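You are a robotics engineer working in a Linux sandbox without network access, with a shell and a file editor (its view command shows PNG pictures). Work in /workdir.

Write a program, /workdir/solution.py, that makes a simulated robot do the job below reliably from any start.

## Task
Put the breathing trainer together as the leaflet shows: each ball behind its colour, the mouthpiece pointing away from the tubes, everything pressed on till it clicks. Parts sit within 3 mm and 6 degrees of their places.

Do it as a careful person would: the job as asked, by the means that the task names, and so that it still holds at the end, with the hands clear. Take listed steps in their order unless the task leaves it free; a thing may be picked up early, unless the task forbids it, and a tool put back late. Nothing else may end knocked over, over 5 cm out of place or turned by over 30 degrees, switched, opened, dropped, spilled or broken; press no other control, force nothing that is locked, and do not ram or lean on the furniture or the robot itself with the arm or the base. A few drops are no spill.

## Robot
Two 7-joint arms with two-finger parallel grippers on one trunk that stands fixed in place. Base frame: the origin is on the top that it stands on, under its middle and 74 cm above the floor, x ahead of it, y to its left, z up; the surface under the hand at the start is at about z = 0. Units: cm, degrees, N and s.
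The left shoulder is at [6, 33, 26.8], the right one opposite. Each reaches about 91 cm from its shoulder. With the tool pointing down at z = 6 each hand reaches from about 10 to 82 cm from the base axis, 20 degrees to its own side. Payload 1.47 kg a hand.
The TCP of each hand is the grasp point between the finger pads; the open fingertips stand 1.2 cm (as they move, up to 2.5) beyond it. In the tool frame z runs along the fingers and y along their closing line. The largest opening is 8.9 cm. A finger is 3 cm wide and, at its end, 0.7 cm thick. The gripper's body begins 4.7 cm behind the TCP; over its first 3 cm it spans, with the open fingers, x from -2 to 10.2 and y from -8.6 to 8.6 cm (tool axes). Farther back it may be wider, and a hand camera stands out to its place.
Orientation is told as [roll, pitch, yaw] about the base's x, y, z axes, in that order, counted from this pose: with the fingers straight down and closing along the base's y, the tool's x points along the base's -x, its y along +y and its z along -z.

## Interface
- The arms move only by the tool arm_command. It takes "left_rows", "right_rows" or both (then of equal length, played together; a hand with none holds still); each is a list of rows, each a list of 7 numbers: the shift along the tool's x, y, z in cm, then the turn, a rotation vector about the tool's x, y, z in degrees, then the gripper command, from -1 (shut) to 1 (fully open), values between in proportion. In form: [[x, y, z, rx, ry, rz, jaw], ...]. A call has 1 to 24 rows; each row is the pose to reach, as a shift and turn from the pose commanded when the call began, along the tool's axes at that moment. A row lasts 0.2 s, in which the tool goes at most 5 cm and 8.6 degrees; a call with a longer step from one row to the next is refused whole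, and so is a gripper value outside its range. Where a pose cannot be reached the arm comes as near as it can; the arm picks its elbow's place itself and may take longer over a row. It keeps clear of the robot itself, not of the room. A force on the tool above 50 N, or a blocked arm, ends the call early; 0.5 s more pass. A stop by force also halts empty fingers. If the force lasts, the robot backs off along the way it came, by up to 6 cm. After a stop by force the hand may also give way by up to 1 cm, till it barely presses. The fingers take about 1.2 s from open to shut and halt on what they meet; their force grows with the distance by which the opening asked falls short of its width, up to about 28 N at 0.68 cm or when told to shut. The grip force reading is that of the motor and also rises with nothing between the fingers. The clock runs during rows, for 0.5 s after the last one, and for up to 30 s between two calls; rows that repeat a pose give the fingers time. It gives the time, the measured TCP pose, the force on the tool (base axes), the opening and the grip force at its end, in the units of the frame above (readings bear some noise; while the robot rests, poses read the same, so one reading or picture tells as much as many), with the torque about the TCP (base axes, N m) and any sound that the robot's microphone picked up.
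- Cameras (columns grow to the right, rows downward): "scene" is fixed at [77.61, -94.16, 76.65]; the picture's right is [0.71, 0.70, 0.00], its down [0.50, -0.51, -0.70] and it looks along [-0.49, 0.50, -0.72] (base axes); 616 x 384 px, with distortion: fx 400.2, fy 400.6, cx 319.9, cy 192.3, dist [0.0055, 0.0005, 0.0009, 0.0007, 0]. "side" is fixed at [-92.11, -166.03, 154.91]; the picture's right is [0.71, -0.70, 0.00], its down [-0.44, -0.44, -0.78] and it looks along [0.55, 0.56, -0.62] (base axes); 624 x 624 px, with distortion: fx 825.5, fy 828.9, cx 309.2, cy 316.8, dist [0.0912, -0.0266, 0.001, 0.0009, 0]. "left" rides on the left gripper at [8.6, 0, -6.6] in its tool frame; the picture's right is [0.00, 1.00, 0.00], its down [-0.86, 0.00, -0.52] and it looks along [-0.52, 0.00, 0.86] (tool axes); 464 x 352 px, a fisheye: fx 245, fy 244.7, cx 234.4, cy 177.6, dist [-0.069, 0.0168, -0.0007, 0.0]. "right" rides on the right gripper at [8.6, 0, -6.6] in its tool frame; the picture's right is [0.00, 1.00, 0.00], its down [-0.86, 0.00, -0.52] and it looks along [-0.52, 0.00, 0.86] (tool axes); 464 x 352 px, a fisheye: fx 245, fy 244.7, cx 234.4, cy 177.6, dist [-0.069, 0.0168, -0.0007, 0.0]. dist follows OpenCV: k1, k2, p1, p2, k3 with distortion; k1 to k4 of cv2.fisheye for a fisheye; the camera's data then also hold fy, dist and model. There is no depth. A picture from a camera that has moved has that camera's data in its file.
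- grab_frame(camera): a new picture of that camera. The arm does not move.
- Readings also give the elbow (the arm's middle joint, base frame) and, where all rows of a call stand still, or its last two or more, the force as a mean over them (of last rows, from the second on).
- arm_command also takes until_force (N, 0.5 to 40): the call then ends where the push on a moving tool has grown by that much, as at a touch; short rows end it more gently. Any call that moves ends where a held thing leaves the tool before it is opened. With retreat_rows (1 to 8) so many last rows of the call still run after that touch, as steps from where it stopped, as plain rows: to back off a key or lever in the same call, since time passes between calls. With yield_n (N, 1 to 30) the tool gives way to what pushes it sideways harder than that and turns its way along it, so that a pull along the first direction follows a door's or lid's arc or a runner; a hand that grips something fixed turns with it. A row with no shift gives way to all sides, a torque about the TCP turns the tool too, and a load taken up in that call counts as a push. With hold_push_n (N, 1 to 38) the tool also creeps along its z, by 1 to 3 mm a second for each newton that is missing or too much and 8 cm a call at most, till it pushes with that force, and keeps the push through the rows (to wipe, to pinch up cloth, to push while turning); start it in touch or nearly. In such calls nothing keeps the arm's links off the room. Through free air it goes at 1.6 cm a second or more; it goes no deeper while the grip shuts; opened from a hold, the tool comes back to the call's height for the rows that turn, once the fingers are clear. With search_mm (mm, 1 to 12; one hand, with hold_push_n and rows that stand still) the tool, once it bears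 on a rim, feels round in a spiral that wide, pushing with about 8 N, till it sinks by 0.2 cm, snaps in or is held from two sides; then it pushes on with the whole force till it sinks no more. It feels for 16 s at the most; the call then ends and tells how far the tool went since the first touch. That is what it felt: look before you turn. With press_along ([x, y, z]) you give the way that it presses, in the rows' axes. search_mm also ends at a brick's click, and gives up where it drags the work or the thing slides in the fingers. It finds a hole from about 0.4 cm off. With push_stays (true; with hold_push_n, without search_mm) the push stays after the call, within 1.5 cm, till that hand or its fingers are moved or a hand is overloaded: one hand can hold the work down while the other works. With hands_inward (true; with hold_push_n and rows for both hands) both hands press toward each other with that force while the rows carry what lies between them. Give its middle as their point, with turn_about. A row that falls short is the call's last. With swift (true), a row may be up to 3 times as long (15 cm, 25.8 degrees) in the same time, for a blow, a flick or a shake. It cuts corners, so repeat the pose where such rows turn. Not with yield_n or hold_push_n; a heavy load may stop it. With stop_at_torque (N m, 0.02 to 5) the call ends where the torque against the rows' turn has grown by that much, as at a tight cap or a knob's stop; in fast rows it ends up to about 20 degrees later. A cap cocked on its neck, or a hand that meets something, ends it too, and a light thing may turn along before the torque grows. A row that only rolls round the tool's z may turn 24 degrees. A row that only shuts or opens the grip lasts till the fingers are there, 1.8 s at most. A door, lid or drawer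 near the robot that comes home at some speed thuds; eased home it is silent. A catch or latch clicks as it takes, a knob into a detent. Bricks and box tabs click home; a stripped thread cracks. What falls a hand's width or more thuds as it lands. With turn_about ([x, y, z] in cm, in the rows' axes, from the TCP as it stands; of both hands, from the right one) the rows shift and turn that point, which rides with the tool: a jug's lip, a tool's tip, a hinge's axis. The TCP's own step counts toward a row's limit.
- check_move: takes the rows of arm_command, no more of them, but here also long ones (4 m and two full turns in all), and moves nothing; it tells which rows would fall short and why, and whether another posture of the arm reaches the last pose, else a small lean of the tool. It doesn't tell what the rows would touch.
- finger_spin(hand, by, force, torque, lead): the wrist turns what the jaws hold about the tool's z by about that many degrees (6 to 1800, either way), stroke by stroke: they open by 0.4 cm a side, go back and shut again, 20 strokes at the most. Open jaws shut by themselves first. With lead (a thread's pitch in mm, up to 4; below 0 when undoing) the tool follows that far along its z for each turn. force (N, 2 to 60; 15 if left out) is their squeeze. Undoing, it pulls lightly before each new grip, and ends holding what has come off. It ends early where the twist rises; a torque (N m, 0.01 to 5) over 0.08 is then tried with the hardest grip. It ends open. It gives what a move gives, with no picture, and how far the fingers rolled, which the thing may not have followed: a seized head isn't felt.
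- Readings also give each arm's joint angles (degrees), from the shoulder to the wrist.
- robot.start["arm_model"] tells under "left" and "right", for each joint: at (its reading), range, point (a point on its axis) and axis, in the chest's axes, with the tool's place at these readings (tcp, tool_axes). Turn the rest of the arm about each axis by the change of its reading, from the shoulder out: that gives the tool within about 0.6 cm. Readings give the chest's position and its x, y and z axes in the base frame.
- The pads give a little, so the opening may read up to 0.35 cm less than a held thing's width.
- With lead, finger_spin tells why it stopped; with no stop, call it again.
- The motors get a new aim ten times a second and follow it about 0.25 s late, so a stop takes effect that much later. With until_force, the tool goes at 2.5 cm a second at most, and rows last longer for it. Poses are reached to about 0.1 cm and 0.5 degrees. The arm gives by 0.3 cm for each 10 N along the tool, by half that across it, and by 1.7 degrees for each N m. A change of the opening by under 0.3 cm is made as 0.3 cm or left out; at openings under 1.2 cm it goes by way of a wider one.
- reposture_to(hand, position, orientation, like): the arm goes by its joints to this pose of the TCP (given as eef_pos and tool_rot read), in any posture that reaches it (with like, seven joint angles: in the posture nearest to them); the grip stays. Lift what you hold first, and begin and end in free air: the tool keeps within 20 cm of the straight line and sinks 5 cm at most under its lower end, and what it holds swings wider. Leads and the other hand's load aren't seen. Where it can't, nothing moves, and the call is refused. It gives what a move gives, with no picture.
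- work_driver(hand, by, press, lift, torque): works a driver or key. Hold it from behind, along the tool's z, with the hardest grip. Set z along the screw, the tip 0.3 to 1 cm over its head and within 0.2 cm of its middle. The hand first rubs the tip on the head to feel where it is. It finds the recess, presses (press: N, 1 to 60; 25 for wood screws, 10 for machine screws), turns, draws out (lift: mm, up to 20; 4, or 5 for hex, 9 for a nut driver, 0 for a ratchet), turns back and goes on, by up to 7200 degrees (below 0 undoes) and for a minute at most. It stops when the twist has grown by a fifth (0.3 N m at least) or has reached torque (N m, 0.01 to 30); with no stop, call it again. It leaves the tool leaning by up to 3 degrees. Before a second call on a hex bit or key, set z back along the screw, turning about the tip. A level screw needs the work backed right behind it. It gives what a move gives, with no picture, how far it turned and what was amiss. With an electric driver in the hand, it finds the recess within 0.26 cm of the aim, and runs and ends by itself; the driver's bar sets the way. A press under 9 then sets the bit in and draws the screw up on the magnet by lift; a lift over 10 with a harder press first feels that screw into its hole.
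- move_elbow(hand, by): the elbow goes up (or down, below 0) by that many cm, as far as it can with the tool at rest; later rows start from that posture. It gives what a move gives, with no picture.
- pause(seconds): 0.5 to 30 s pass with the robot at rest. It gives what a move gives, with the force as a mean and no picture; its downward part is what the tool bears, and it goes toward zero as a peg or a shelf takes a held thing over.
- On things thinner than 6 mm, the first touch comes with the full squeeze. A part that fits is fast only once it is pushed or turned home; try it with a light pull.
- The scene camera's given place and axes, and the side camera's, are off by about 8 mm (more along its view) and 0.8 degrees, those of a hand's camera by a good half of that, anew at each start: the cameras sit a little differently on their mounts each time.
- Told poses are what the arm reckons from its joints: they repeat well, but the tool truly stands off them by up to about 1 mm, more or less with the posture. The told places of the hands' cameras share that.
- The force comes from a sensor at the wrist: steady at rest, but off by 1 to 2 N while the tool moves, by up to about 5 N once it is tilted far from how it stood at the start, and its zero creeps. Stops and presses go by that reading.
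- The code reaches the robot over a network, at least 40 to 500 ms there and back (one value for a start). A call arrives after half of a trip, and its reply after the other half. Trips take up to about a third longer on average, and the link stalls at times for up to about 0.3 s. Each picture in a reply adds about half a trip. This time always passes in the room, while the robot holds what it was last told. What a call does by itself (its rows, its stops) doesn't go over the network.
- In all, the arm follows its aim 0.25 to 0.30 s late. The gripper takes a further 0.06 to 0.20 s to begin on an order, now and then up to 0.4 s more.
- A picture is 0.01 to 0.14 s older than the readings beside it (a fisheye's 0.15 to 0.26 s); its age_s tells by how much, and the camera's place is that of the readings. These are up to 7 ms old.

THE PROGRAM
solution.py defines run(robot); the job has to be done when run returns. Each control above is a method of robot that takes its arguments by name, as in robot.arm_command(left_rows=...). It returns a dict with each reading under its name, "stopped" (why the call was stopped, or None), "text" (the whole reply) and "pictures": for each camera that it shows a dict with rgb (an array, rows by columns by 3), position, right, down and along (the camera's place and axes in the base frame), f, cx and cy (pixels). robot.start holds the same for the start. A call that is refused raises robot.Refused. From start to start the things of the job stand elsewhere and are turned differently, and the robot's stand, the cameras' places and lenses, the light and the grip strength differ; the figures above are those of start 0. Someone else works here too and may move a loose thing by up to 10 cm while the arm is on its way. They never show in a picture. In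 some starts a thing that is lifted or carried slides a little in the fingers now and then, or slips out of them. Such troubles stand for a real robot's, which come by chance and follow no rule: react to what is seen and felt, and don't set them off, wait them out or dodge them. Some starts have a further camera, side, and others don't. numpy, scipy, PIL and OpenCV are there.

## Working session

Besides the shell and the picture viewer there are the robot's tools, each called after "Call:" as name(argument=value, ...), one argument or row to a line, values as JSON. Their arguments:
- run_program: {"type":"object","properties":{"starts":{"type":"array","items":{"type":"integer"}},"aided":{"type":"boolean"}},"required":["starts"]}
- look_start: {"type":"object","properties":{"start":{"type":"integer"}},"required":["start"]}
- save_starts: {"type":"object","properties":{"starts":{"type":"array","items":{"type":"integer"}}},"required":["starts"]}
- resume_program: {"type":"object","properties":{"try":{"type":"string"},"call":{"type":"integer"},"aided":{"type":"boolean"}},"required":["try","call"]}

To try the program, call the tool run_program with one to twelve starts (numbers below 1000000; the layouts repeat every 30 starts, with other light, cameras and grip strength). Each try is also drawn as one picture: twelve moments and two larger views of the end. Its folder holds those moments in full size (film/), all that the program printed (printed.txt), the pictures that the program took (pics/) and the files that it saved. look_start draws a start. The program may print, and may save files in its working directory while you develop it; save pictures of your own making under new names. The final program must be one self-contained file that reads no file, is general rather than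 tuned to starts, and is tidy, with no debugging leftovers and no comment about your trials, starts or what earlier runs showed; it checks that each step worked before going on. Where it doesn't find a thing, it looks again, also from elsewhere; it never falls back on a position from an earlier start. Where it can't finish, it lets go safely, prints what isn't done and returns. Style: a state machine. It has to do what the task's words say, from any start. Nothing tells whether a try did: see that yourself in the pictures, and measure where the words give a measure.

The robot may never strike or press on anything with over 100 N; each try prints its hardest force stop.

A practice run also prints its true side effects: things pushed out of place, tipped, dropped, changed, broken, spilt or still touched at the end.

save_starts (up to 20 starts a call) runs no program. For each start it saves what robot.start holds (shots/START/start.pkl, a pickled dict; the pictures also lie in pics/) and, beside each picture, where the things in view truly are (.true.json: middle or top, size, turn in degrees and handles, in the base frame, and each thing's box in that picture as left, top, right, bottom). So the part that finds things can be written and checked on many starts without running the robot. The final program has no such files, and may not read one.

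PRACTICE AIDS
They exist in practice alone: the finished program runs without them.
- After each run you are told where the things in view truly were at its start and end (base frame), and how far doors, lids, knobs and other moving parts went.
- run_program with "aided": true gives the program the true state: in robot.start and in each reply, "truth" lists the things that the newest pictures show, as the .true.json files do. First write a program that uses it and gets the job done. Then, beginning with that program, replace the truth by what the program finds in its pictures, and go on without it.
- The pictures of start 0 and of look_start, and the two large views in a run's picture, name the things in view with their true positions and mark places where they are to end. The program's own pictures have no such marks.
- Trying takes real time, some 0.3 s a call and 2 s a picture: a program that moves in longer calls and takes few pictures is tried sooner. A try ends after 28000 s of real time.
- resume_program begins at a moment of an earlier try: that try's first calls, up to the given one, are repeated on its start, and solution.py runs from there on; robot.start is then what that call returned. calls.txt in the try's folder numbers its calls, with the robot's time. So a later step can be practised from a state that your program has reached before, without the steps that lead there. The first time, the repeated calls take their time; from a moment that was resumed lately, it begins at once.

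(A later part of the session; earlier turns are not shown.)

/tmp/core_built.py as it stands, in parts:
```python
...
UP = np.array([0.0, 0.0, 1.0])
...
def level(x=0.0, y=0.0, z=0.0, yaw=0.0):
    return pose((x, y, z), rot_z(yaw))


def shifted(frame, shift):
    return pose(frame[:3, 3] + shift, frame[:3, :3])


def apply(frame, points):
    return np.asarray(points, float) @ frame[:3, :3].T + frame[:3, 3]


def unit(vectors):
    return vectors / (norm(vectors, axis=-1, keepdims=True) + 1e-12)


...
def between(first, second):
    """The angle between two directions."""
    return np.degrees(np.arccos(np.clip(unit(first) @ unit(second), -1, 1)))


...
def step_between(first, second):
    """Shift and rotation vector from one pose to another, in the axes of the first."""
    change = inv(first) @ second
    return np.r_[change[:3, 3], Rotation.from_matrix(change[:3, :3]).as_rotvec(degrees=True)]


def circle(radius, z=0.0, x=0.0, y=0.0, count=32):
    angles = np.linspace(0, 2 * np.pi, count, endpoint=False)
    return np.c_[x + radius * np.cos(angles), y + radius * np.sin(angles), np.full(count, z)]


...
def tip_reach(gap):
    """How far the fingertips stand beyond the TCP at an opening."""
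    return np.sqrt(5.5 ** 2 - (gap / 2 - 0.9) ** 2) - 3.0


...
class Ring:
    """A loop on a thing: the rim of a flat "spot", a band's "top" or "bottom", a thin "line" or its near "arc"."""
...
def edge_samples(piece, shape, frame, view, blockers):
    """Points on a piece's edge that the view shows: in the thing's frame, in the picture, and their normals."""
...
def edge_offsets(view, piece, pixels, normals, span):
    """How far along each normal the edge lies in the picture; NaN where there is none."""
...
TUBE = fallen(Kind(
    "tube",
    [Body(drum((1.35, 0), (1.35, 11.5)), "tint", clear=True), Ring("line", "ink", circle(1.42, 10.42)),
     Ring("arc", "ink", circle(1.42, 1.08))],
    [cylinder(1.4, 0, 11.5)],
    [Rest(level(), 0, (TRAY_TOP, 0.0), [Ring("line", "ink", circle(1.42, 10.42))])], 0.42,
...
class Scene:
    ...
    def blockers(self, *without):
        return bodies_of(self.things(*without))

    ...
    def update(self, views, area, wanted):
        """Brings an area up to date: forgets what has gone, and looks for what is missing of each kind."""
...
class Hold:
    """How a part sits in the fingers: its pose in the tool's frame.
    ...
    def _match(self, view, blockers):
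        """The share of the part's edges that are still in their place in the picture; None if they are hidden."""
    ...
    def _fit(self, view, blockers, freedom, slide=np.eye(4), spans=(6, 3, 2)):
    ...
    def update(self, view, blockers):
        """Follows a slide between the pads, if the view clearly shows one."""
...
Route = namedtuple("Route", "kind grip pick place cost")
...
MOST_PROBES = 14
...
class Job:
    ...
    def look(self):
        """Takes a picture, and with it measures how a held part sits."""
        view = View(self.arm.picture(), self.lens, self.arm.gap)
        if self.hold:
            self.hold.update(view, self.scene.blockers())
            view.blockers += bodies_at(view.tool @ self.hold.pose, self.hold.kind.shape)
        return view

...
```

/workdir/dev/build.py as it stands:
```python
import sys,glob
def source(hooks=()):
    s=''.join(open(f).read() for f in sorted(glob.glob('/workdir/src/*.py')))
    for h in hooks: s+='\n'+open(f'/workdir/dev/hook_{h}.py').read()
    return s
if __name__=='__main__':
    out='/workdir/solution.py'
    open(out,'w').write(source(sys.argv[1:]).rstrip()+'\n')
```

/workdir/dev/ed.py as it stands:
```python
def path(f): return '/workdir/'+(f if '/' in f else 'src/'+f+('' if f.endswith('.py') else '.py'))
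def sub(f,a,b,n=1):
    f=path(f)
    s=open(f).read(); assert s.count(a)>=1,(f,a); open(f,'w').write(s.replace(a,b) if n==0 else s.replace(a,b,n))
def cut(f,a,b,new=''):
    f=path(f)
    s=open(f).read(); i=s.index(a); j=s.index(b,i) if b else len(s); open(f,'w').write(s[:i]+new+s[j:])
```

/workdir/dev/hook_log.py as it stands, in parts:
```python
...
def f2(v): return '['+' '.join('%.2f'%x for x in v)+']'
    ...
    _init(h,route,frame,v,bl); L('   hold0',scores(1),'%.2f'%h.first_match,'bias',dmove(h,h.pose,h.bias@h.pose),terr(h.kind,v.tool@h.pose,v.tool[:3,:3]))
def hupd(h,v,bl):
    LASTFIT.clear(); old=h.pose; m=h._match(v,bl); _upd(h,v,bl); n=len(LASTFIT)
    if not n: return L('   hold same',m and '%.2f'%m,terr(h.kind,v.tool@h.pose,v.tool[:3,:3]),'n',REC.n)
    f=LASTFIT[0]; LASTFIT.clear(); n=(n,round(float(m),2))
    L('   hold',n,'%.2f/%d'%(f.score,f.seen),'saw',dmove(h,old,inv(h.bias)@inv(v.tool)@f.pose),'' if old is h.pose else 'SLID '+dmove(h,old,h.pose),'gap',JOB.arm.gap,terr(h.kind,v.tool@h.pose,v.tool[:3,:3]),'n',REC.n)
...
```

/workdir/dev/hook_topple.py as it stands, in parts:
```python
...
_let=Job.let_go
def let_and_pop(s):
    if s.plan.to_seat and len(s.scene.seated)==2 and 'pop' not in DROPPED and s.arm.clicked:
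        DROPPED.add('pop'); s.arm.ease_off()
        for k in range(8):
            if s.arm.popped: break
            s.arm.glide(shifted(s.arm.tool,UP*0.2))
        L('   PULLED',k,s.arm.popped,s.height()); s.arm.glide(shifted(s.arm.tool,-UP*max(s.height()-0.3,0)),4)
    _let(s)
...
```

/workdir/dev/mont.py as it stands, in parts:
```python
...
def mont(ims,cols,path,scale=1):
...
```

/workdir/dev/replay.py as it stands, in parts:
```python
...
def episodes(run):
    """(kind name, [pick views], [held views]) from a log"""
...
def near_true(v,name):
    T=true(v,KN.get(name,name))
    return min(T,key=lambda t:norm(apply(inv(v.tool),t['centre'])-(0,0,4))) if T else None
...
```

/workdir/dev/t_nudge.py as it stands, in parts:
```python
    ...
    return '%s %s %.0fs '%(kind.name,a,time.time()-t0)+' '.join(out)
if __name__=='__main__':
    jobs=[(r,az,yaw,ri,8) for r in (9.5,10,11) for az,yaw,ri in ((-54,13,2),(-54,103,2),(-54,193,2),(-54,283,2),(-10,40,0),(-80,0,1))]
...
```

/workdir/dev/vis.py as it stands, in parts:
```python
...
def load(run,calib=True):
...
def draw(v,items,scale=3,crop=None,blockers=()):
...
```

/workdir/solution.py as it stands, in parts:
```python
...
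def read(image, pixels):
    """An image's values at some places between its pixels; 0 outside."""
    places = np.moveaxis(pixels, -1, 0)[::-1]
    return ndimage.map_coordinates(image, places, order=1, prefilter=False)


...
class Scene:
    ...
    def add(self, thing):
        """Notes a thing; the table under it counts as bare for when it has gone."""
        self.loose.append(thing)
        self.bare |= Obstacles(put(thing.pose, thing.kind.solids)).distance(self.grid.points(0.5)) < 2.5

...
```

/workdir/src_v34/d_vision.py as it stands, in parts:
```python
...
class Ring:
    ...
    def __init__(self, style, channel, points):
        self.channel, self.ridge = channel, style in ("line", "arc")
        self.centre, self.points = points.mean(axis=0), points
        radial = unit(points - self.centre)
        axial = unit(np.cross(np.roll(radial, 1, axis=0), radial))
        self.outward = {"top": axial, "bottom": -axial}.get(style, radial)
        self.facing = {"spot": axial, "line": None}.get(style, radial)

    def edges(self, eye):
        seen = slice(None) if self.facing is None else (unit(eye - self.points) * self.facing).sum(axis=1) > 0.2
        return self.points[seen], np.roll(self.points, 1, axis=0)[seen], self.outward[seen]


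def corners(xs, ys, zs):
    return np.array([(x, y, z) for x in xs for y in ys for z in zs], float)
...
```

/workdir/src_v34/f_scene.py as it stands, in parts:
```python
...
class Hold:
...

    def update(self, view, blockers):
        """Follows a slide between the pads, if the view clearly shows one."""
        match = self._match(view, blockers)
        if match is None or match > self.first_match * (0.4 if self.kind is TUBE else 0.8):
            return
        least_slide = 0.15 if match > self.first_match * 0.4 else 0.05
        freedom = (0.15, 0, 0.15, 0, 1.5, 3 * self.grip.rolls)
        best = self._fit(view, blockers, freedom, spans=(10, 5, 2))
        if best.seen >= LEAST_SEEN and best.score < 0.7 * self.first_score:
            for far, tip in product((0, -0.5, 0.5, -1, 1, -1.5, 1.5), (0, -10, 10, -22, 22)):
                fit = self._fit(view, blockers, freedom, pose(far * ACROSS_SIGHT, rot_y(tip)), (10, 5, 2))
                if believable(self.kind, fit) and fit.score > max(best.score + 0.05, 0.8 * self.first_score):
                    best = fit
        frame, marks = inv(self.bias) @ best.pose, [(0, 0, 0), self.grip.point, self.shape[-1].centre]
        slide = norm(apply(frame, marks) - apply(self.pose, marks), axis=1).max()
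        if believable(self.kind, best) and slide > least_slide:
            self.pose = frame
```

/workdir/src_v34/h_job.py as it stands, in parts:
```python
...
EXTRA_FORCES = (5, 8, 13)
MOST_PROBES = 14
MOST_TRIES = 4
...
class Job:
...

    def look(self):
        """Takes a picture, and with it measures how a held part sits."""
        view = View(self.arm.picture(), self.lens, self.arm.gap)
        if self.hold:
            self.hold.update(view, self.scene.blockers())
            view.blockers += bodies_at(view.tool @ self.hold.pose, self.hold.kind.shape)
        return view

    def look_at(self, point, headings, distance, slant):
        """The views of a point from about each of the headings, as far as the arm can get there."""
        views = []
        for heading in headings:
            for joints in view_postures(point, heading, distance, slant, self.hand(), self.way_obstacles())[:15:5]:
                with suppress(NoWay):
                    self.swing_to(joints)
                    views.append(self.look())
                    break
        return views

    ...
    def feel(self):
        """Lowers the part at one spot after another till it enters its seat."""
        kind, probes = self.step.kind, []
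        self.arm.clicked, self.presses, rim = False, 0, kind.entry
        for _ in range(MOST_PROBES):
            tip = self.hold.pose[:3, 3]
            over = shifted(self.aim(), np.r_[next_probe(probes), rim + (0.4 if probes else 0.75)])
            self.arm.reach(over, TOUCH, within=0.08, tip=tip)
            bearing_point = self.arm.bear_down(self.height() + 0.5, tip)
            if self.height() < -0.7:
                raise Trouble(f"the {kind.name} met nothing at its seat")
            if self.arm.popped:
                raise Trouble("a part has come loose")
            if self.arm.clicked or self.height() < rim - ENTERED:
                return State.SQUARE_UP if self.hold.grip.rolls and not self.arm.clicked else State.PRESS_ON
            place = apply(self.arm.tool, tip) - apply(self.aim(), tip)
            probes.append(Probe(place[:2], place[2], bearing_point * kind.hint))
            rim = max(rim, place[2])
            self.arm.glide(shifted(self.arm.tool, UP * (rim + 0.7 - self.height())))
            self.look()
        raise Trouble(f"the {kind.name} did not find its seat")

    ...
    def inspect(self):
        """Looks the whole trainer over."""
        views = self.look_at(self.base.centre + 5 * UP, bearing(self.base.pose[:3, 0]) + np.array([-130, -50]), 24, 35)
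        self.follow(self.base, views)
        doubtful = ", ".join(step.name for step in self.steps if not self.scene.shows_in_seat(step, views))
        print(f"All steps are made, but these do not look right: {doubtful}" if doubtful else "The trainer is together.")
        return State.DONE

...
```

View /tmp/o.png

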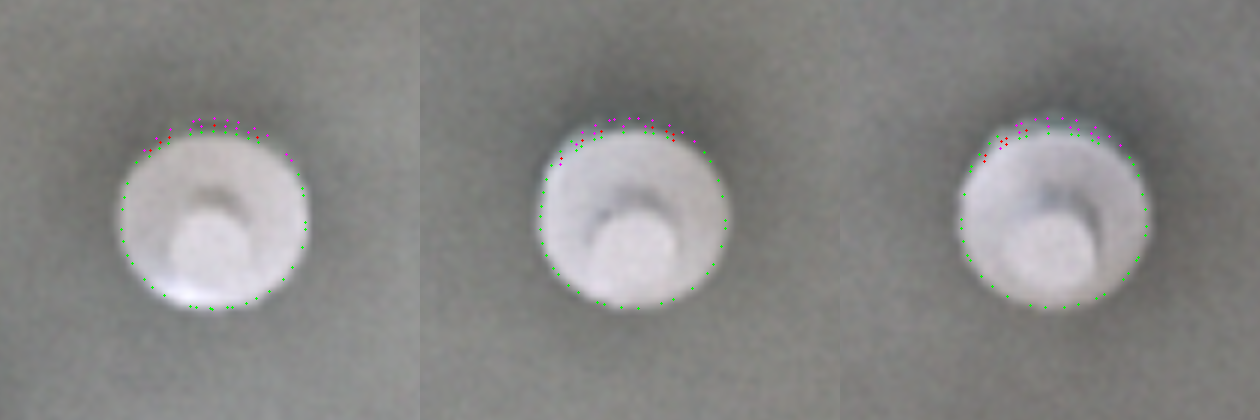

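```bash
cd /workdir && sed -n '/DROP tube/,/did not find its seat/p' runs/035_start37/log.txt | cut -c1-200 | head -70; sed -n '/did not find its seat/,$p' runs/035_start37/log.txt | cut -c1-200 | head -14;  tail -14 runs/035_start49/log.txt | cut -c1-200
```

```text
   DROP tube 6 [31.01 11.93 6.40]
   !! Trouble the part slipped out of the fingers | call 59 tool [30.92 11.98 17.30] gap 0.0 None [-0.1, 0.3, -0.3]
RECOVER call 59 t 123.0 cpu 26
CHOOSE call 60 t 124.2 cpu 26
CHECK call 60 t 124.2 cpu 26
   track base True 1.00/229 0.94/229 err [-0.01 -0.14 -0.05] dyaw -0.4
   inseat tube behind the red dot False 0.04/96 [0.02 0.02 0.24 -0.35 0.59 -0.00] err [3.75 -13.21 1.24] tilt 0.7/0
   track base True 0.99/227 0.98/229 err [-0.07 -0.15 -0.05] dyaw -0.3
   inseat tube behind the red dot False 0.05/101 [-0.02 -0.01 -0.07 -0.46 -1.11 0.00] err [3.91 -13.20 0.93] tilt 1.2/0
CHOOSE call 66 t None cpu 26
   plan ('tube', True, 'lean 0>0 cost 0.0', '[30.98 17.94 0.65]', '[34.78 -7.16 1.65]')
PICK call 66 t None cpu 31
   track tube True 0.57/35 err [-0.00 -0.16 -0.00] tilt 0.0/0
   track tube True 0.82/56 0.67/91 0.66/91 err [-0.09 -0.09 0.00] tilt 0.0/0
   closed 2.81 27.9 [0.1, 0.2, -0.1]
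   hold0 0.97/63 0.96 bias [0.03 -0.01 -0.04 -0.19 -0.37 0.00] err [0.09 -0.09 0.00] tilt 0.0/0
CARRY call 79 t 161.9 cpu 31
   hold same 0.96 err [0.07 -0.12 -0.04] tilt 0.0/0 n 81
ALIGN call 82 t 167.9 cpu 31
   hold same 0.94 err [-0.01 0.09 -0.02] tilt 0.2/0 n 84
   track base True 1.00/147 0.99/148 err [-0.11 -0.12 -0.05] dyaw -0.3
   hold same 0.94 err [-0.06 0.08 -0.03] tilt 0.2/0 n 87
   track base True 0.98/144 0.99/291 0.99/292 err [-0.08 -0.12 -0.05] dyaw -0.2
FEEL call 87 t None cpu 31
   bear 0 short [0.05 0.11 0.69] cop [-1.53 -0.38] F [-0.6, -0.7, 5.9]  n 90
   hold same 0.96 err [0.03 0.02 -0.04] tilt 0.3/0 n 93
   bear 0 short [0.17 -0.04 0.66] cop [-2.61 -1.01] F [-0.6, -0.5, 5.8]  n 96
   hold same 0.96 err [0.06 0.08 -0.03] tilt 0.2/1 n 99
   bear 0 short [0.33 0.17 0.64] cop [-0.35 1.49] F [-0.8, -0.8, 7.2]  n 106
   hold same 0.56 err [0.08 0.09 -0.04] tilt 0.2/2 n 109
   bear 0 short [0.49 0.15 0.61] cop [-3.94 0.41] F [-0.1, -0.6, 6.9]  n 116
   hold same 0.42 err [0.11 0.06 0.03] tilt 0.2/3 n 119
   bear 0 short [0.48 0.08 0.65] cop [-0.74 -0.39] F [-1.0, -0.6, 5.9]  n 122
   hold same 0.44 err [0.19 0.07 -0.06] tilt 0.2/3 n 125
   bear 0 short [0.72 0.20 0.08] cop [-0.32 -0.55] F [-1.4, -0.6, 7.0]  n 132
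PRESS_ON call 132 t 238.2 cpu 32
   sink True [0.23 15.00] short [1.00 0.35 0.13] F [-1.0, -0.1, 2.3] [] n 133
SQUARE_UP call 133 t 241.6 cpu 32
   hold same 0.42 err [0.29 0.07 0.00] tilt 0.5/5 n 135
   track base True 0.97/135 0.97/135 err [-0.01 -0.10 -0.05] dyaw -0.3
   off_seat [0.10 -0.98 0.13 -0.20 0.30 0.12]
   !! Trouble the tube is not in its seat | call 135 tool [35.70 -6.73 12.57] gap 2.81 None None
RECOVER call 135 t None cpu 32
CHOOSE call 136 t 246.4 cpu 32
CARRY call 136 t 246.4 cpu 32
   hold same 0.42 err [0.20 0.08 0.05] tilt 0.5/5 n 138
ALIGN call 139 t 250.1 cpu 32
   hold same 0.42 err [0.24 -0.03 -0.00] tilt 0.2/6 n 141
   track base True 0.99/196 0.99/196 err [-0.04 -0.07 -0.05] dyaw -0.6
   hold same 0.42 err [0.24 0.03 0.05] tilt 0.2/6 n 144
   track base True 0.98/170 0.99/367 0.99/367 err [-0.01 -0.02 -0.05] dyaw -0.5
FEEL call 144 t None cpu 32
   bear 0 short [-0.00 0.04 0.62] cop [-1.15 0.34] F [-1.2, -0.9, 6.1]  n 147
   hold same 0.42 err [0.24 -0.01 0.03] tilt 0.1/6 n 150
   bear 0 short [0.19 -0.06 0.66] cop [0.15 -1.54] F [-1.7, -0.1, 6.0]  n 156
   hold same 0.42 err [0.30 0.05 -0.01] tilt 0.1/6 n 159
   bear 0 short [0.17 0.18 0.62] cop [-1.38 0.18] F [-0.6, 0.0, 7.2]  n 165
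   hold same 0.42 err [0.35 -0.02 -0.01] tilt 0.1/7 n 168
   bear 0 short [0.20 0.10 0.62] cop [0.33 -0.20] F [-1.9, 0.6, 5.9]  n 171
   hold same 0.42 err [0.34 0.02 0.07] tilt 0.1/7 n 174
   bear 0 short [0.24 0.11 0.63] cop [0.73 -0.91] F [-1.2, 0.1, 7.5]  n 179
   hold same 0.42 err [0.33 0.02 0.01] tilt 0.1/8 n 182
   bear 0 short [0.21 0.11 0.63] cop [-1.43 -0.11] F [-0.7, 0.1, 7.1]  n 186
   hold same 0.42 err [0.41 0.04 0.01] tilt 0.5/9 n 189
   bear 0 short [0.47 0.39 0.60] cop [-3.28 -0.42] F [-0.5, 0.1, 7.2]  n 193
   hold same 0.42 err [0.39 0.01 0.07] tilt 0.2/9 n 196
   bear 0 short [0.48 0.38 0.57] cop [-2.12 0.29] F [-0.4, 0.3, 6.8]  n 200
   hold same 0.42 err [0.41 0.04 0.05] tilt 0.4/9 n 203
   bear 0 short [0.72 0.44 0.58] cop [-0.90 -1.62] F [-0.7, 0.7, 7.1]  n 208
   hold same 0.42 err [0.52 0.05 0.07] tilt 0.3/10 n 211
   !! Trouble the tube did not find its seat | call 253 tool [35.52 -6.48 13.45] gap 2.81 None None
RECOVER call 253 t None cpu 33
CHOOSE call 254 t 405.6 cpu 33
CARRY call 254 t 405.6 cpu 33
   hold (36, 0.38) 0.26/68 saw [0.07 0.00 -0.06 0.00 1.99 0.01] SLID [0.44 -0.00 0.03 -0.00 -13.36 -0.04] gap 2.81 err [-0.05 0.08 -0.04] tilt 13.7/14 n 256
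ALIGN call 257 t 410.4 cpu 33
   hold same 0.79 err [0.02 -0.05 0.04] tilt 0.2/0 n 259
   track base True 1.00/179 1.00/180 err [0.02 -0.05 -0.05] dyaw -0.5
   hold same 0.77 err [-0.03 -0.00 0.01] tilt 0.2/0 n 262
   track base True 0.97/234 0.95/414 0.96/414 err [0.02 0.01 -0.05] dyaw -0.7
FEEL call 262 t None cpu 34
   bear 0 short [0.02 0.02 0.12] cop [-0.34 -0.45] F [-1.8, -0.3, 6.9]  n 267
PRESS_ON call 267 t 428.4 cpu 34
   sink True [0.27 15.10] short [0.03 0.03 0.02] F [-1.5, -0.9, 1.9] ['heard: snap'] n 268
PRESS_ON call 825 t None cpu 186
   sink True [0.75 16.60] short [-0.06 0.00 0.06] F [-0.2, 0.2, 0.5] ['heard: snap'] n 826
CHOOSE call 828 t 1376.7 cpu 186
INSPECT call 828 t 1376.7 cpu 186
   track base True 1.00/119 0.99/240 0.98/240 err [-0.01 -0.09 -0.05] dyaw -0.5
   inseat tube behind the red dot True 0.69/32 [0.03 0.24 -0.00 0.13 0.85 -0.00] err [-0.23 -0.23 -0.00] tilt 0.9/0
   inseat tube behind the yellow dot False 0.61/18 [0.11 -0.05 0.00 0.06 0.10 0.00] err [-0.02 -0.01 0.00] tilt 0.1/0
   inseat tube behind the green dot False 0.56/9 [0.13 -0.10 0.00 0.18 0.22 0.00] err [-0.01 0.13 -0.00] tilt 0.3/180
   inseat red ball True [0.35 0.17] err [0.07 -0.19 -0.00]
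   inseat yellow ball True [0.48 0.35] err [0.07 -0.12 -0.00]
   inseat green ball True [0.14 0.06] err [0.06 -0.15 -0.00]
   inseat cover True 1.00/190 [0.02 -0.04 0.08 -1.02 -0.01 -0.67] err [-0.00 -0.04 0.08] dyaw -0.2 tilt 1.0/0
   inseat filter True 0.66/107 [-0.01 -0.02 0.03 -0.77 0.86 0.00] err [0.07 -0.11 0.00] tilt 1.2/0
   inseat mouthpiece True 0.77/132 [0.03 -0.02 0.05 -1.24 -0.05 0.25] err [0.07 -0.10 0.02] dyaw -0.2 tilt 1.2/0
```

```bash
cd /workdir/dev && cat > /tmp/a.py <<'E'
import sys; sys.path.insert(0,'/workdir/dev')
from replay import *
ep=episodes('035_start37'); name,pv,hv=ep[1]; print(name,[v.n for v in hv])
v0=hv[0]; t=near_true(v0,'tube'); F=level(*t['centre'][:2],t['centre'][2]-5.75); 
H=inv(v0.tool)@F; H=shifted(H,apply(H,TUBE.grips[0].point)*(0,-1,0))
h=Hold(Route(TUBE,TUBE.grips[0],None,None,0),H,v0,[]); ims=[]
for v in hv[:12]:
    t=near_true(v,'tube'); f=h._fit(v,[],(0.15,0,0.15,0,1.5,0),spans=(10,5,2)); f2=h._fit(v,[],(0.15,0,0.15,0,4,0),spans=(10,5,2))
    print(v.n,t['tilt'],'%.2f'%h._match(v,[]),'%.2f/%d'%(f.score,f.seen),step_between(h.pose,inv(h.bias)@f.pose),'%.2f'%f2.score,step_between(h.pose,inv(h.bias)@f2.pose)[3:5])
    ims.append(draw(v,[(h.shape,v.tool@h.bias@h.pose)],3,420))
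mont([ims[i] for i in (0,1,3,5,6,7,8,9)],4,'/tmp/o.png')
E
python3 /tmp/a.py
```

```text
tube [78, 81, 84, 87, 93, 99, 109, 119, 125, 135, 138, 141, 144, 150, 159, 168, 174, 182, 189, 196, 203, 211, 218, 227, 236, 244, 253, 256, 259, 262]
78 0 0.96 0.97/65 [-0.    0.    0.   -0.   -0.02  0.  ] 0.97 [-0.   -0.02]
81 0 0.94 0.95/65 [-0.04  0.    0.03  0.    0.08 -0.  ] 0.95 [0.   0.09]
84 0 0.92 0.81/65 [-0.01  0.    0.01 -0.   -0.    0.  ] 0.81 [-0. -0.]
87 0 0.87 0.80/65 [-0.03  0.    0.01  0.    0.07 -0.  ] 0.80 [0.   0.07]
93 0 0.94 0.81/65 [ 0.04  0.    0.01 -0.   -0.39  0.  ] 0.81 [-0.  -0.4]
99 1 0.87 0.81/64 [ 0.12 -0.    0.01 -0.   -0.9   0.  ] 0.81 [-0.   -0.91]
109 2 0.54 0.91/65 [-0.57  0.    0.24  0.    1.17 -0.  ] 0.91 [0.   1.22]
119 3 0.42 0.89/66 [-0.41  0.    0.23  0.    0.17 -0.  ] 0.89 [0.   0.17]
125 3 0.42 0.81/63 [ 0.47 -0.    0.02 -0.   -3.19  0.01] 0.81 [-0.   -3.25]
135 5 0.44 0.76/66 [-0.02  0.    0.21 -0.   -2.18  0.01] 0.73 [-0.   -2.28]
138 5 0.42 0.67/66 [-0.02  0.    0.22 -0.   -2.21  0.01] 0.67 [-0.   -2.43]
141 6 0.42 0.87/66 [ 0.78 -0.    0.06 -0.   -5.28  0.02] 0.87 [-0.   -5.37]
```

View /tmp/o.png

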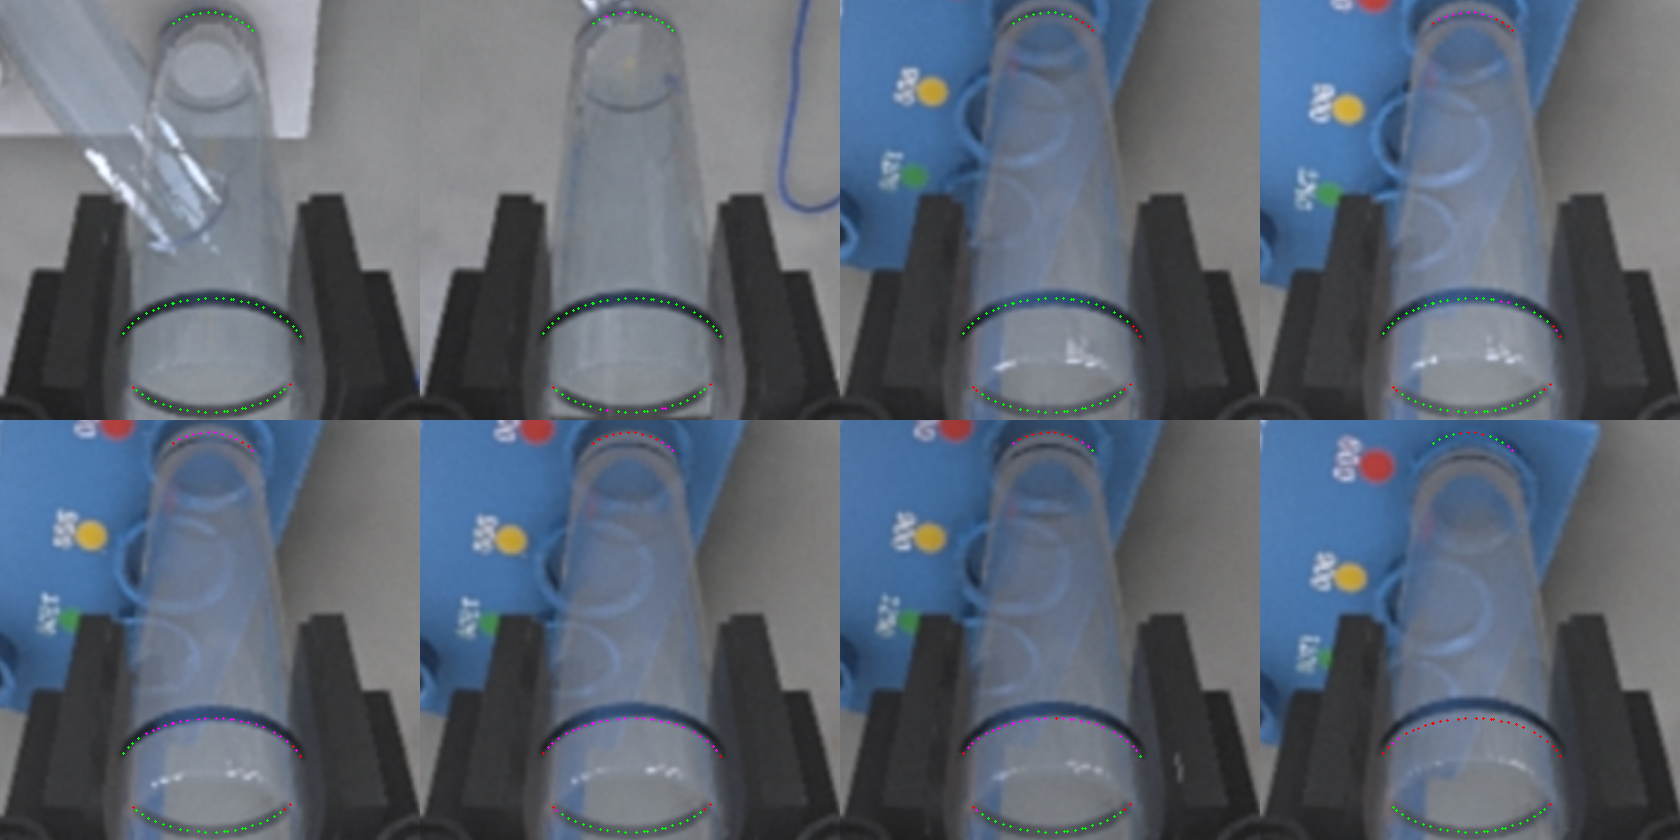

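```bash
cd /workdir && ls runs | cut -c1-3 | uniq -c | tr '\n' ' '; du -sh runs; python3 - <<'E'
import re,glob,numpy as np,collections
R=[];seqs=[]
for f in sorted(glob.glob('runs/0[23]*/log.txt')):
    if int(f[5:8])<22: continue
    kind=None
    for l in open(f):
        m=re.match(r"   plan \('([a-z ]+)', (\w+)",l)
        if m: kind=m[1]
        m=re.match(r'   hold0 \S+ (\S+)',l)
        if m: fm=float(m[1]); nb=0; seqs.append([f[5:17],kind])
        if l.startswith('   bear'): nb+=1
        m=re.match(r'   hold same (\S+) .*tilt (\S+)/(\d+) n (\d+)',l)
        if m and kind=='tube' and m[1]!='None':
            R.append((float(m[1])/fm,abs(float(m[2])-int(m[3])),nb,f[5:17],m[4]))
            if nb: seqs[-1].append('%.2f/%s'%(float(m[1])/fm,m[3]))
a=np.array([r[:3] for r in R]); print(len(a))
for sel,nm in ((a[:,2]==0,'before'),(a[:,2]>0,'after')):
    print(nm,sel.sum(),np.histogram(a[sel,0],[0,.5,.6,.7,.8,.9,2])[0])
print([ (round(r[0],2),round(r[1]),r[3],r[4]) for r in R if r[2]==0 and r[0]<0.72][:30])
for s in seqs:
    if len(s)>3: print(s[0],' '.join(s[2:14]))
E
```

```text
      1 002       1 004       2 005       1 006       1 007       1 008       1 009       1 010       4 011       2 012       6 013       1 014       1 015       6 016       1 017       6 018       1 019       1 020       1 021       1 022       1 023       8 024      10 025       4 026      10 027       6 028       1 029       1 030       1 031       1 032       2 033       2 034       4 035 6.2G	runs
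481
before 400 [  2   2   8  16  21 350]
after 81 [20  7  2  1 17 34]
[(0.69, 1, '024_start66/', '149'), (0.64, 1, '024_start92/', '126'), (0.68, 1, '025_start103', '59'), (0.61, 1, '025_start103', '62'), (0.64, 0, '025_start110', '57'), (0.7, 1, '027_start124', '57'), (0.63, 0, '028_start143', '162'), (0.51, 1, '028_start154', '91'), (0.72, 0, '035_start37/', '374'), (0.49, 1, '035_start46/', '85'), (0.58, 180, '035_start46/', '241'), (0.47, 180, '035_start46/', '244'), (0.64, 180, '035_start46/', '279'), (0.7, 180, '035_start49/', '254')]
027_start120 1.04/1 1.04/1 1.00/1
027_start125 0.98/0 0.98/0
027_start143 0.89/2 0.91/2 0.91/2 0.91/2 0.91/2 0.91/2 0.91/2 0.91/2 0.87/2 0.89/2 0.91/2 0.89/2
028_start124 0.60/0 0.60/0 0.55/0
028_start154 0.85/1 0.85/1 0.85/1 0.87/0 0.85/1 0.88/1 0.83/1 0.85/1
035_start37/ 1.00/0 1.00/1 0.58/2 0.44/3 0.46/3 0.44/5 0.44/5 0.44/6 0.44/6 0.44/6 0.44/6 0.44/7
035_start49/ 0.70/179 0.77/179
```

```bash
cd /workdir/dev && cat > /tmp/a.py <<'E'
import sys; sys.path.insert(0,'/workdir/dev')
from replay import *
from multiprocessing import Pool
def one(run):
    out=[]
    try: ep=episodes(run)
    except Exception as e: return out
    for name,pv,hv in ep:
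        if name!='tube' or not hv[0].truth: continue
        v0=hv[0]; t=near_true(v0,'tube')
        if not t or t['tilt']>2 or between(v0.tool[:3,2],-UP)>35: continue
        F=level(*t['centre'][:2],t['centre'][2]-5.75); H=inv(v0.tool)@F; H=shifted(H,apply(H,TUBE.grips[0].point)*(0,-1,0))
        if abs(apply(H,TUBE.grips[0].point)[2]-(tip_reach(2.8)-2.2))>.4: continue
        h=Hold(Route(TUBE,TUBE.grips[0],None,None,0),H,v0,[])
        arc=Ring("arc","shade",circle(1.42,10.42))
        def m(v):
            _,px,n=edge_samples(arc,h.shape,v.tool@h.bias@h.pose,v,[]); return np.mean(abs(edge_offsets(v,arc,px,n,3))<1.2) if len(px) else np.nan
        m0=m(v0)
        for k,v in enumerate(hv[1:16]):
            t=near_true(v,'tube')
            if not t: continue
            f=h._fit(v,[],(0.15,0,0.15,0,1.5,0),spans=(10,5,2)); G=v.tool@inv(h.bias)@f.pose; G0=v.tool@h.pose
            e=lambda G: ((apply(G,(0,0,5.75))-t['centre'])@v.tool[:3,:3])[0]
            out.append((run,v.n,k,G0[2,3],(h._match(v,[]) or 0)/h.first_match,m(v)/m0,t['tilt'],e(G0),e(G),step_between(h.pose,inv(h.bias)@f.pose)[0],f.score/h.first_score))
    return out
if __name__=='__main__':
    runs=[d.split('/')[-1] for p in ('024','025','027','028','035') for d in sorted(glob.glob(f'/workdir/runs/{p}*'))]
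    R=[r for o in Pool(2).map(one,runs) for r in o]; pickle.dump(R,open('/tmp/R.pkl','wb'))
E
time python3 /tmp/a.py; python3 - <<'E'
import pickle,numpy as np
np.set_printoptions(precision=2,suppress=True,linewidth=160)
R=pickle.load(open('/tmp/R.pkl','rb')); A=np.array([r[1:] for r in R]); print(len(A))
still=(A[:,5]<=1)&(abs(A[:,6])<0.16)
for nm,sel in (('high',A[:,2]>8),('low',A[:,2]<=8)):
    s=sel&still; print(nm,s.sum(),'line',np.histogram(A[s,3],[0,.4,.6,.7,.8,.9,9])[0],'arc',np.histogram(A[s,4],[0,.2,.4,.6,.8,.9,9])[0],'foot',np.histogram(abs(A[s,8]),[0,.05,.1,.15,.25,.5,9])[0])
for r in R:
    if r[5]<0.5 or r[6]>1 and abs(r[7])>.12: print(r[0],np.array(r[1:]))
E
```

```text
372
high 205 line [  2   1   2   6  10 184] arc [  3   0   2   1   3 196] foot [167  32   2   2   1   1]
low 114 line [ 2  4  4  2  8 94] arc [  5   1   0   0   4 104] foot [75 10  8  5  6 10]
025_start103 [59.    1.   16.05  0.59  0.17  1.    0.02  0.01 -0.    1.11]
025_start103 [62.    2.    3.65  0.56  0.17  1.   -0.05 -0.12  0.    0.93]
027_start120 [107.     1.    16.     0.09   0.09   1.     0.02   0.08   0.11   0.99]
027_start120 [110.     2.     3.57   0.07   0.     0.    -0.05   0.01   0.11   0.96]
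027_start143 [97.    2.    3.75  0.66  0.42  1.    0.16  0.12 -0.    0.95]
027_start143 [121.     1.    15.98   0.17   0.     0.    -0.1   -0.02   0.04   0.91]
027_start143 [124.     2.     3.73   0.15   0.     0.    -0.04  -0.42  -0.63   0.75]
027_start143 [131.     3.     2.92   0.08   0.     2.    -0.1   -0.02   0.07   0.75]
027_start143 [137.     4.     2.92   0.15   0.     2.    -0.1   -0.01   0.08   0.74]
027_start143 [144.     5.     2.93   0.17   0.     2.    -0.1   -0.01   0.07   0.77]
027_start143 [150.     6.     2.93   0.13   0.04   2.    -0.09  -0.     0.07   0.68]
027_start143 [156.     7.     2.96   0.08   0.04   2.    -0.11  -0.02   0.07   0.56]
027_start143 [162.     8.     2.95   0.15   0.04   2.    -0.13  -0.04   0.07   0.67]
027_start143 [168.     9.     2.94   0.11   0.04   2.    -0.05   0.05   0.08   0.5 ]
027_start143 [174.    10.     2.92   0.17   0.04   2.    -0.08   0.02   0.07   0.49]
027_start143 [180.    11.     2.95   0.19   0.04   2.    -0.1   -0.03   0.03   0.48]
027_start143 [186.    12.     2.97   0.15   0.     2.    -0.08  -0.01   0.02   0.48]
027_start143 [193.    13.     2.81   0.15   0.04   2.    -0.07   0.03   0.07   0.62]
027_start143 [201.    14.     2.96   0.19   0.08   2.    -0.04   0.05   0.06   0.48]
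028_start143 [131.     3.     2.74   0.05   0.     1.     0.23   0.17  -0.03   0.76]
028_start143 [159.     1.    15.99   0.77   0.5    0.    -0.     0.03   0.     0.89]
028_start143 [162.     2.     3.71   0.59   0.27   0.    -0.04  -0.1   -0.14   0.45]
028_start154 [91.    1.   16.02  0.53  0.04  1.   -0.16 -0.05  0.03  0.93]
028_start154 [94.    2.    3.67  0.42  0.    2.   -0.44 -0.42 -0.17  0.47]
028_start154 [100.     3.     2.74   0.47   0.     1.    -0.39  -0.48  -0.28   0.52]
028_start154 [106.     4.     2.71   0.47   0.     1.    -0.44  -0.56  -0.31   0.7 ]
028_start154 [112.     5.     2.81   0.5    0.     1.    -0.4   -0.24  -0.     0.59]
028_start154 [120.     6.     2.7    0.45   0.     0.    -0.47  -0.47  -0.18   0.41]
028_start154 [126.     7.     2.75   0.5    0.     1.    -0.41  -0.37  -0.14   0.64]
028_start154 [132.     8.     2.79   0.53   0.     1.    -0.39  -0.04   0.2    0.72]
028_start154 [138.     9.     2.78   0.47   0.     1.    -0.41  -0.18   0.07   0.64]
028_start154 [144.    10.     2.78   0.45   0.     1.    -0.41  -0.15   0.11   0.88]
035_start37 [109.     5.     2.69   0.56   0.19   2.    -0.01   0.44  -0.57   0.93]
035_start37 [119.     6.     2.62   0.44   0.     3.     0.02   0.41  -0.41   0.91]
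035_start37 [125.     7.     2.71   0.44   0.04   3.     0.1   -0.05   0.47   0.83]
035_start37 [135.     8.     1.75   0.46   0.     5.     0.2    0.44  -0.02   0.78]
035_start37 [138.     9.    15.9    0.44   0.     5.     0.12   0.36  -0.02   0.69]
035_start37 [141.    10.    15.95   0.44   0.     6.     0.15  -0.1    0.78   0.9 ]
035_start37 [144.    11.     3.7    0.46   0.     6.     0.15  -0.13   0.82   0.71]
035_start37 [150.    12.     2.72   0.44   0.     6.     0.15   0.08   0.51   0.39]
035_start37 [159.    13.     2.66   0.44   0.     6.     0.21   0.3    0.29   0.54]
035_start37 [168.    14.     2.67   0.44   0.     7.     0.26   0.82  -0.5    0.45]
035_start46 [85.    2.    3.64  0.51  0.    1.   -0.01 -0.1  -0.03  0.87]
035_start46 [92.    3.    2.71  0.51  0.    1.    0.08  0.44  0.62  0.91]
real	0m23.800s
user	0m43.413s
sys	0m2.218s
```

```bash
cd /workdir/dev && python3 - <<'E'
from ed import *
sub('d_vision','''        self.facing = {"spot": axial, "line": None}.get(style, radial)

    def edges(self, eye):
        seen = slice(None) if self.facing is None else (unit(eye - self.points) * self.facing).sum(axis=1) > 0.2
''','''        self.facing = {"spot": axial, "line": None}.get(style, radial)
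        self.least_facing = 0.4 if style in ("top", "bottom") else 0.2

    def edges(self, eye):
        seen = slice(None)
        if self.facing is not None:
            seen = (unit(eye - self.points) * self.facing).sum(axis=1) > self.least_facing
''')
sub('f_scene','''    def update(self, view, blockers):
        """Follows a slide between the pads, if the view clearly shows one."""
        match = self._match(view, blockers)
        if match is None or match > self.first_match * (0.4 if self.kind is TUBE else 0.8):
            return
''','''    def update(self, view, blockers, in_doubt):
        """Follows a slide between the pads, if the view clearly shows one or there is cause for doubt."""
        match = self._match(view, blockers)
        if match is None or not in_doubt and match > self.first_match * (0.4 if self.kind is TUBE else 0.8):
            return
''')
sub('h_job','''    def look(self):''','''    def look(self, in_doubt=False):''')
sub('h_job','self.hold.update(view, self.scene.blockers())','self.hold.update(view, self.scene.blockers(), in_doubt)')
sub('h_job','''        self.look()
        self.tries += 1
''','''        self.look(in_doubt=self.tries > 0)
        self.tries += 1
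''')
sub('h_job','MOST_PROBES = 14','PROBES_A_TRY = 5')
sub('h_job','range(MOST_PROBES)','range(PROBES_A_TRY * self.tries)')
sub('h_job','''        print(f"All steps are made, but these do not look right: {doubtful}" if doubtful else "The trainer is together.")
''','''        print("All steps are made." + f" The last look could not confirm: {doubtful}." * bool(doubtful))
''')
sub('dev/hook_log.py','def hupd(h,v,bl):','def hupd(h,v,bl,d):')
sub('dev/hook_log.py','_upd(h,v,bl)','_upd(h,v,bl,d)')
E
cd ..; sed -n '/DROP mouthpiece/,$p' runs/035_start32/log.txt | grep "plan \|track mouth\|study\|SLID\|!!" | cut -c1-180; python3 - <<'E'
import re,glob,collections
C=collections.defaultdict(collections.Counter)
for f in sorted(glob.glob('/workdir/runs/0[23]*/log.txt')):
    if int(f.split('/')[3][:3])<24: continue
    n=0
    for l in open(f):
        m=re.match(r"   plan \('([a-z ]+)', (\w+)",l)
        if m: kind=m[1]
        if l.startswith('   bear'): n+=1
        elif l[0]!=' ' and n: C[kind][n]+=1; n=0
for k in C: print(k,sorted(C[k].items()))
E
```

```text
   !! Trouble the part slipped out of the fingers | call 608 tool [17.95 -20.91 8.86] gap 0.0 None [-0.5, -0.9, -1.0]
   study mouthpiece True 3 views [0.92 0.92 0.92 0.92 0.92]  err [0.07 -0.01 -0.02] tilt 176.9/179
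   plan ('mouthpiece', False, 'lean 22>19 cost 52.1', '[5.38 -15.31 3.08]', '[30.00 -24.00 3.08]')
   track mouthpiece True 0.95/42 err [0.08 0.07 -0.02] tilt 176.9/179
   track mouthpiece True 0.89/68 0.93/112 0.94/114 err [0.09 0.01 -0.00] tilt 178.3/179
   plan ('mouthpiece', False, 'lean 11>43 cost 33.3', '[30.00 -24.00 3.08]', '[30.62 -22.93 2.91]')
   track mouthpiece True 0.98/58 err [0.07 0.02 0.03] tilt 180.0/179
   track mouthpiece True 1.00/112 0.98/171 0.98/171 err [0.08 0.02 0.01] tilt 178.9/179
   plan ('mouthpiece', False, 'lean 0>0 cost 37.5', '[29.98 -23.99 3.07]', '[33.00 -21.00 3.08]')
   track mouthpiece True 0.98/44 err [0.15 0.01 0.03] tilt 179.6/179
   track mouthpiece True 0.99/72 0.99/117 1.00/104 err [0.14 -0.00 0.00] tilt 178.5/179
   plan ('mouthpiece', False, 'lean 11>43 cost 33.6', '[33.00 -21.00 3.08]', '[29.38 -28.93 2.91]')
   track mouthpiece True 0.95/58 err [0.24 -0.06 0.03] tilt 180.0/179
   track mouthpiece True 1.00/112 0.99/168 1.00/168 err [0.22 -0.08 -0.00] tilt 178.3/179
   plan ('mouthpiece', False, 'lean 52>2 cost 24.9', '[29.38 -28.93 2.91]', '[28.84 -32.01 1.38]')
   track mouthpiece True 1.00/52 err [0.14 -0.03 -0.01] tilt 148.0/148
   track mouthpiece True 1.00/88 0.99/139 0.98/139 err [0.12 0.02 -0.05] tilt 147.6/148
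   plan ('mouthpiece', False, 'lean 40>54 cost 14.3', '[28.84 -32.01 1.38]', '[33.00 -27.00 0.00]')
   track mouthpiece True 0.94/72 err [0.16 0.02 0.08] tilt 94.0/94
   track mouthpiece True 0.67/113 0.85/181 0.55/182 err [0.12 0.12 0.12] tilt 95.8/94
   plan ('mouthpiece', True, 'lean 0>0 cost 1.8', '[33.00 -27.00 0.00]', '[29.54 -12.06 4.40]')
   track mouthpiece True 0.82/61 err [0.18 -0.06 -0.05] dyaw 0.4 tilt 0.0/0
   track mouthpiece True 0.95/114 0.90/173 0.89/175 err [0.12 -0.04 -0.05] dyaw 0.2 tilt 0.0/0
   hold (1, 0.15) 0.71/119 saw [0.04 0.00 0.08 0.01 -4.58 -0.81] SLID [0.04 0.00 0.08 0.01 -4.58 -0.81] gap 2.48 err [-0.03 -0.02 0.03] dyaw 0.0 tilt 4.5/6 n 810
   hold (1, 0.19) 0.80/124 saw [0.11 0.00 -0.06 0.07 -5.33 -0.66] SLID [0.11 0.00 -0.06 0.07 -5.33 -0.66] gap 2.48 err [-0.01 -0.01 -0.02] dyaw 0.7 tilt 5.6/7 n 819
   !! Trouble the mouthpiece is not in its seat | call 828 tool [29.50 -11.51 8.28] gap 2.48 None None
   plan ('mouthpiece', True, 'lean 0>0 cost 1.6', '[33.00 -21.00 0.00]', '[29.56 -12.09 4.40]')
   track mouthpiece True 0.88/61 err [0.14 -0.01 -0.05] dyaw -0.8 tilt 0.0/0
   track mouthpiece True 0.98/113 0.97/173 0.96/175 err [0.12 -0.06 -0.05] dyaw -0.5 tilt 0.0/0
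tube [(1, 108), (2, 20), (3, 2), (4, 3), (6, 1), (8, 1), (9, 1), (14, 2)]
cover [(1, 43), (2, 2)]
filter [(1, 41), (2, 1)]
mouthpiece [(1, 30), (2, 4), (3, 1), (4, 1), (6, 1)]
```

```bash
cd /workdir/dev && python3 - <<'E'
from ed import *
cut('dev/hook_topple.py',"        DROPPED.add('pop')","    _let(s)","        DROPPED.add('pop'); s.arm.popped=True\n")
E
cd .. && python3 dev/build.py log topple && python3 -c "
import ast;ast.parse(open('/workdir/solution.py').read())"; rm -rf runs/00[2-9]* runs/01*; df -h /workdir | tail -1
```

```text
/dev/vda        252G  6.1G   76G   8% /
```

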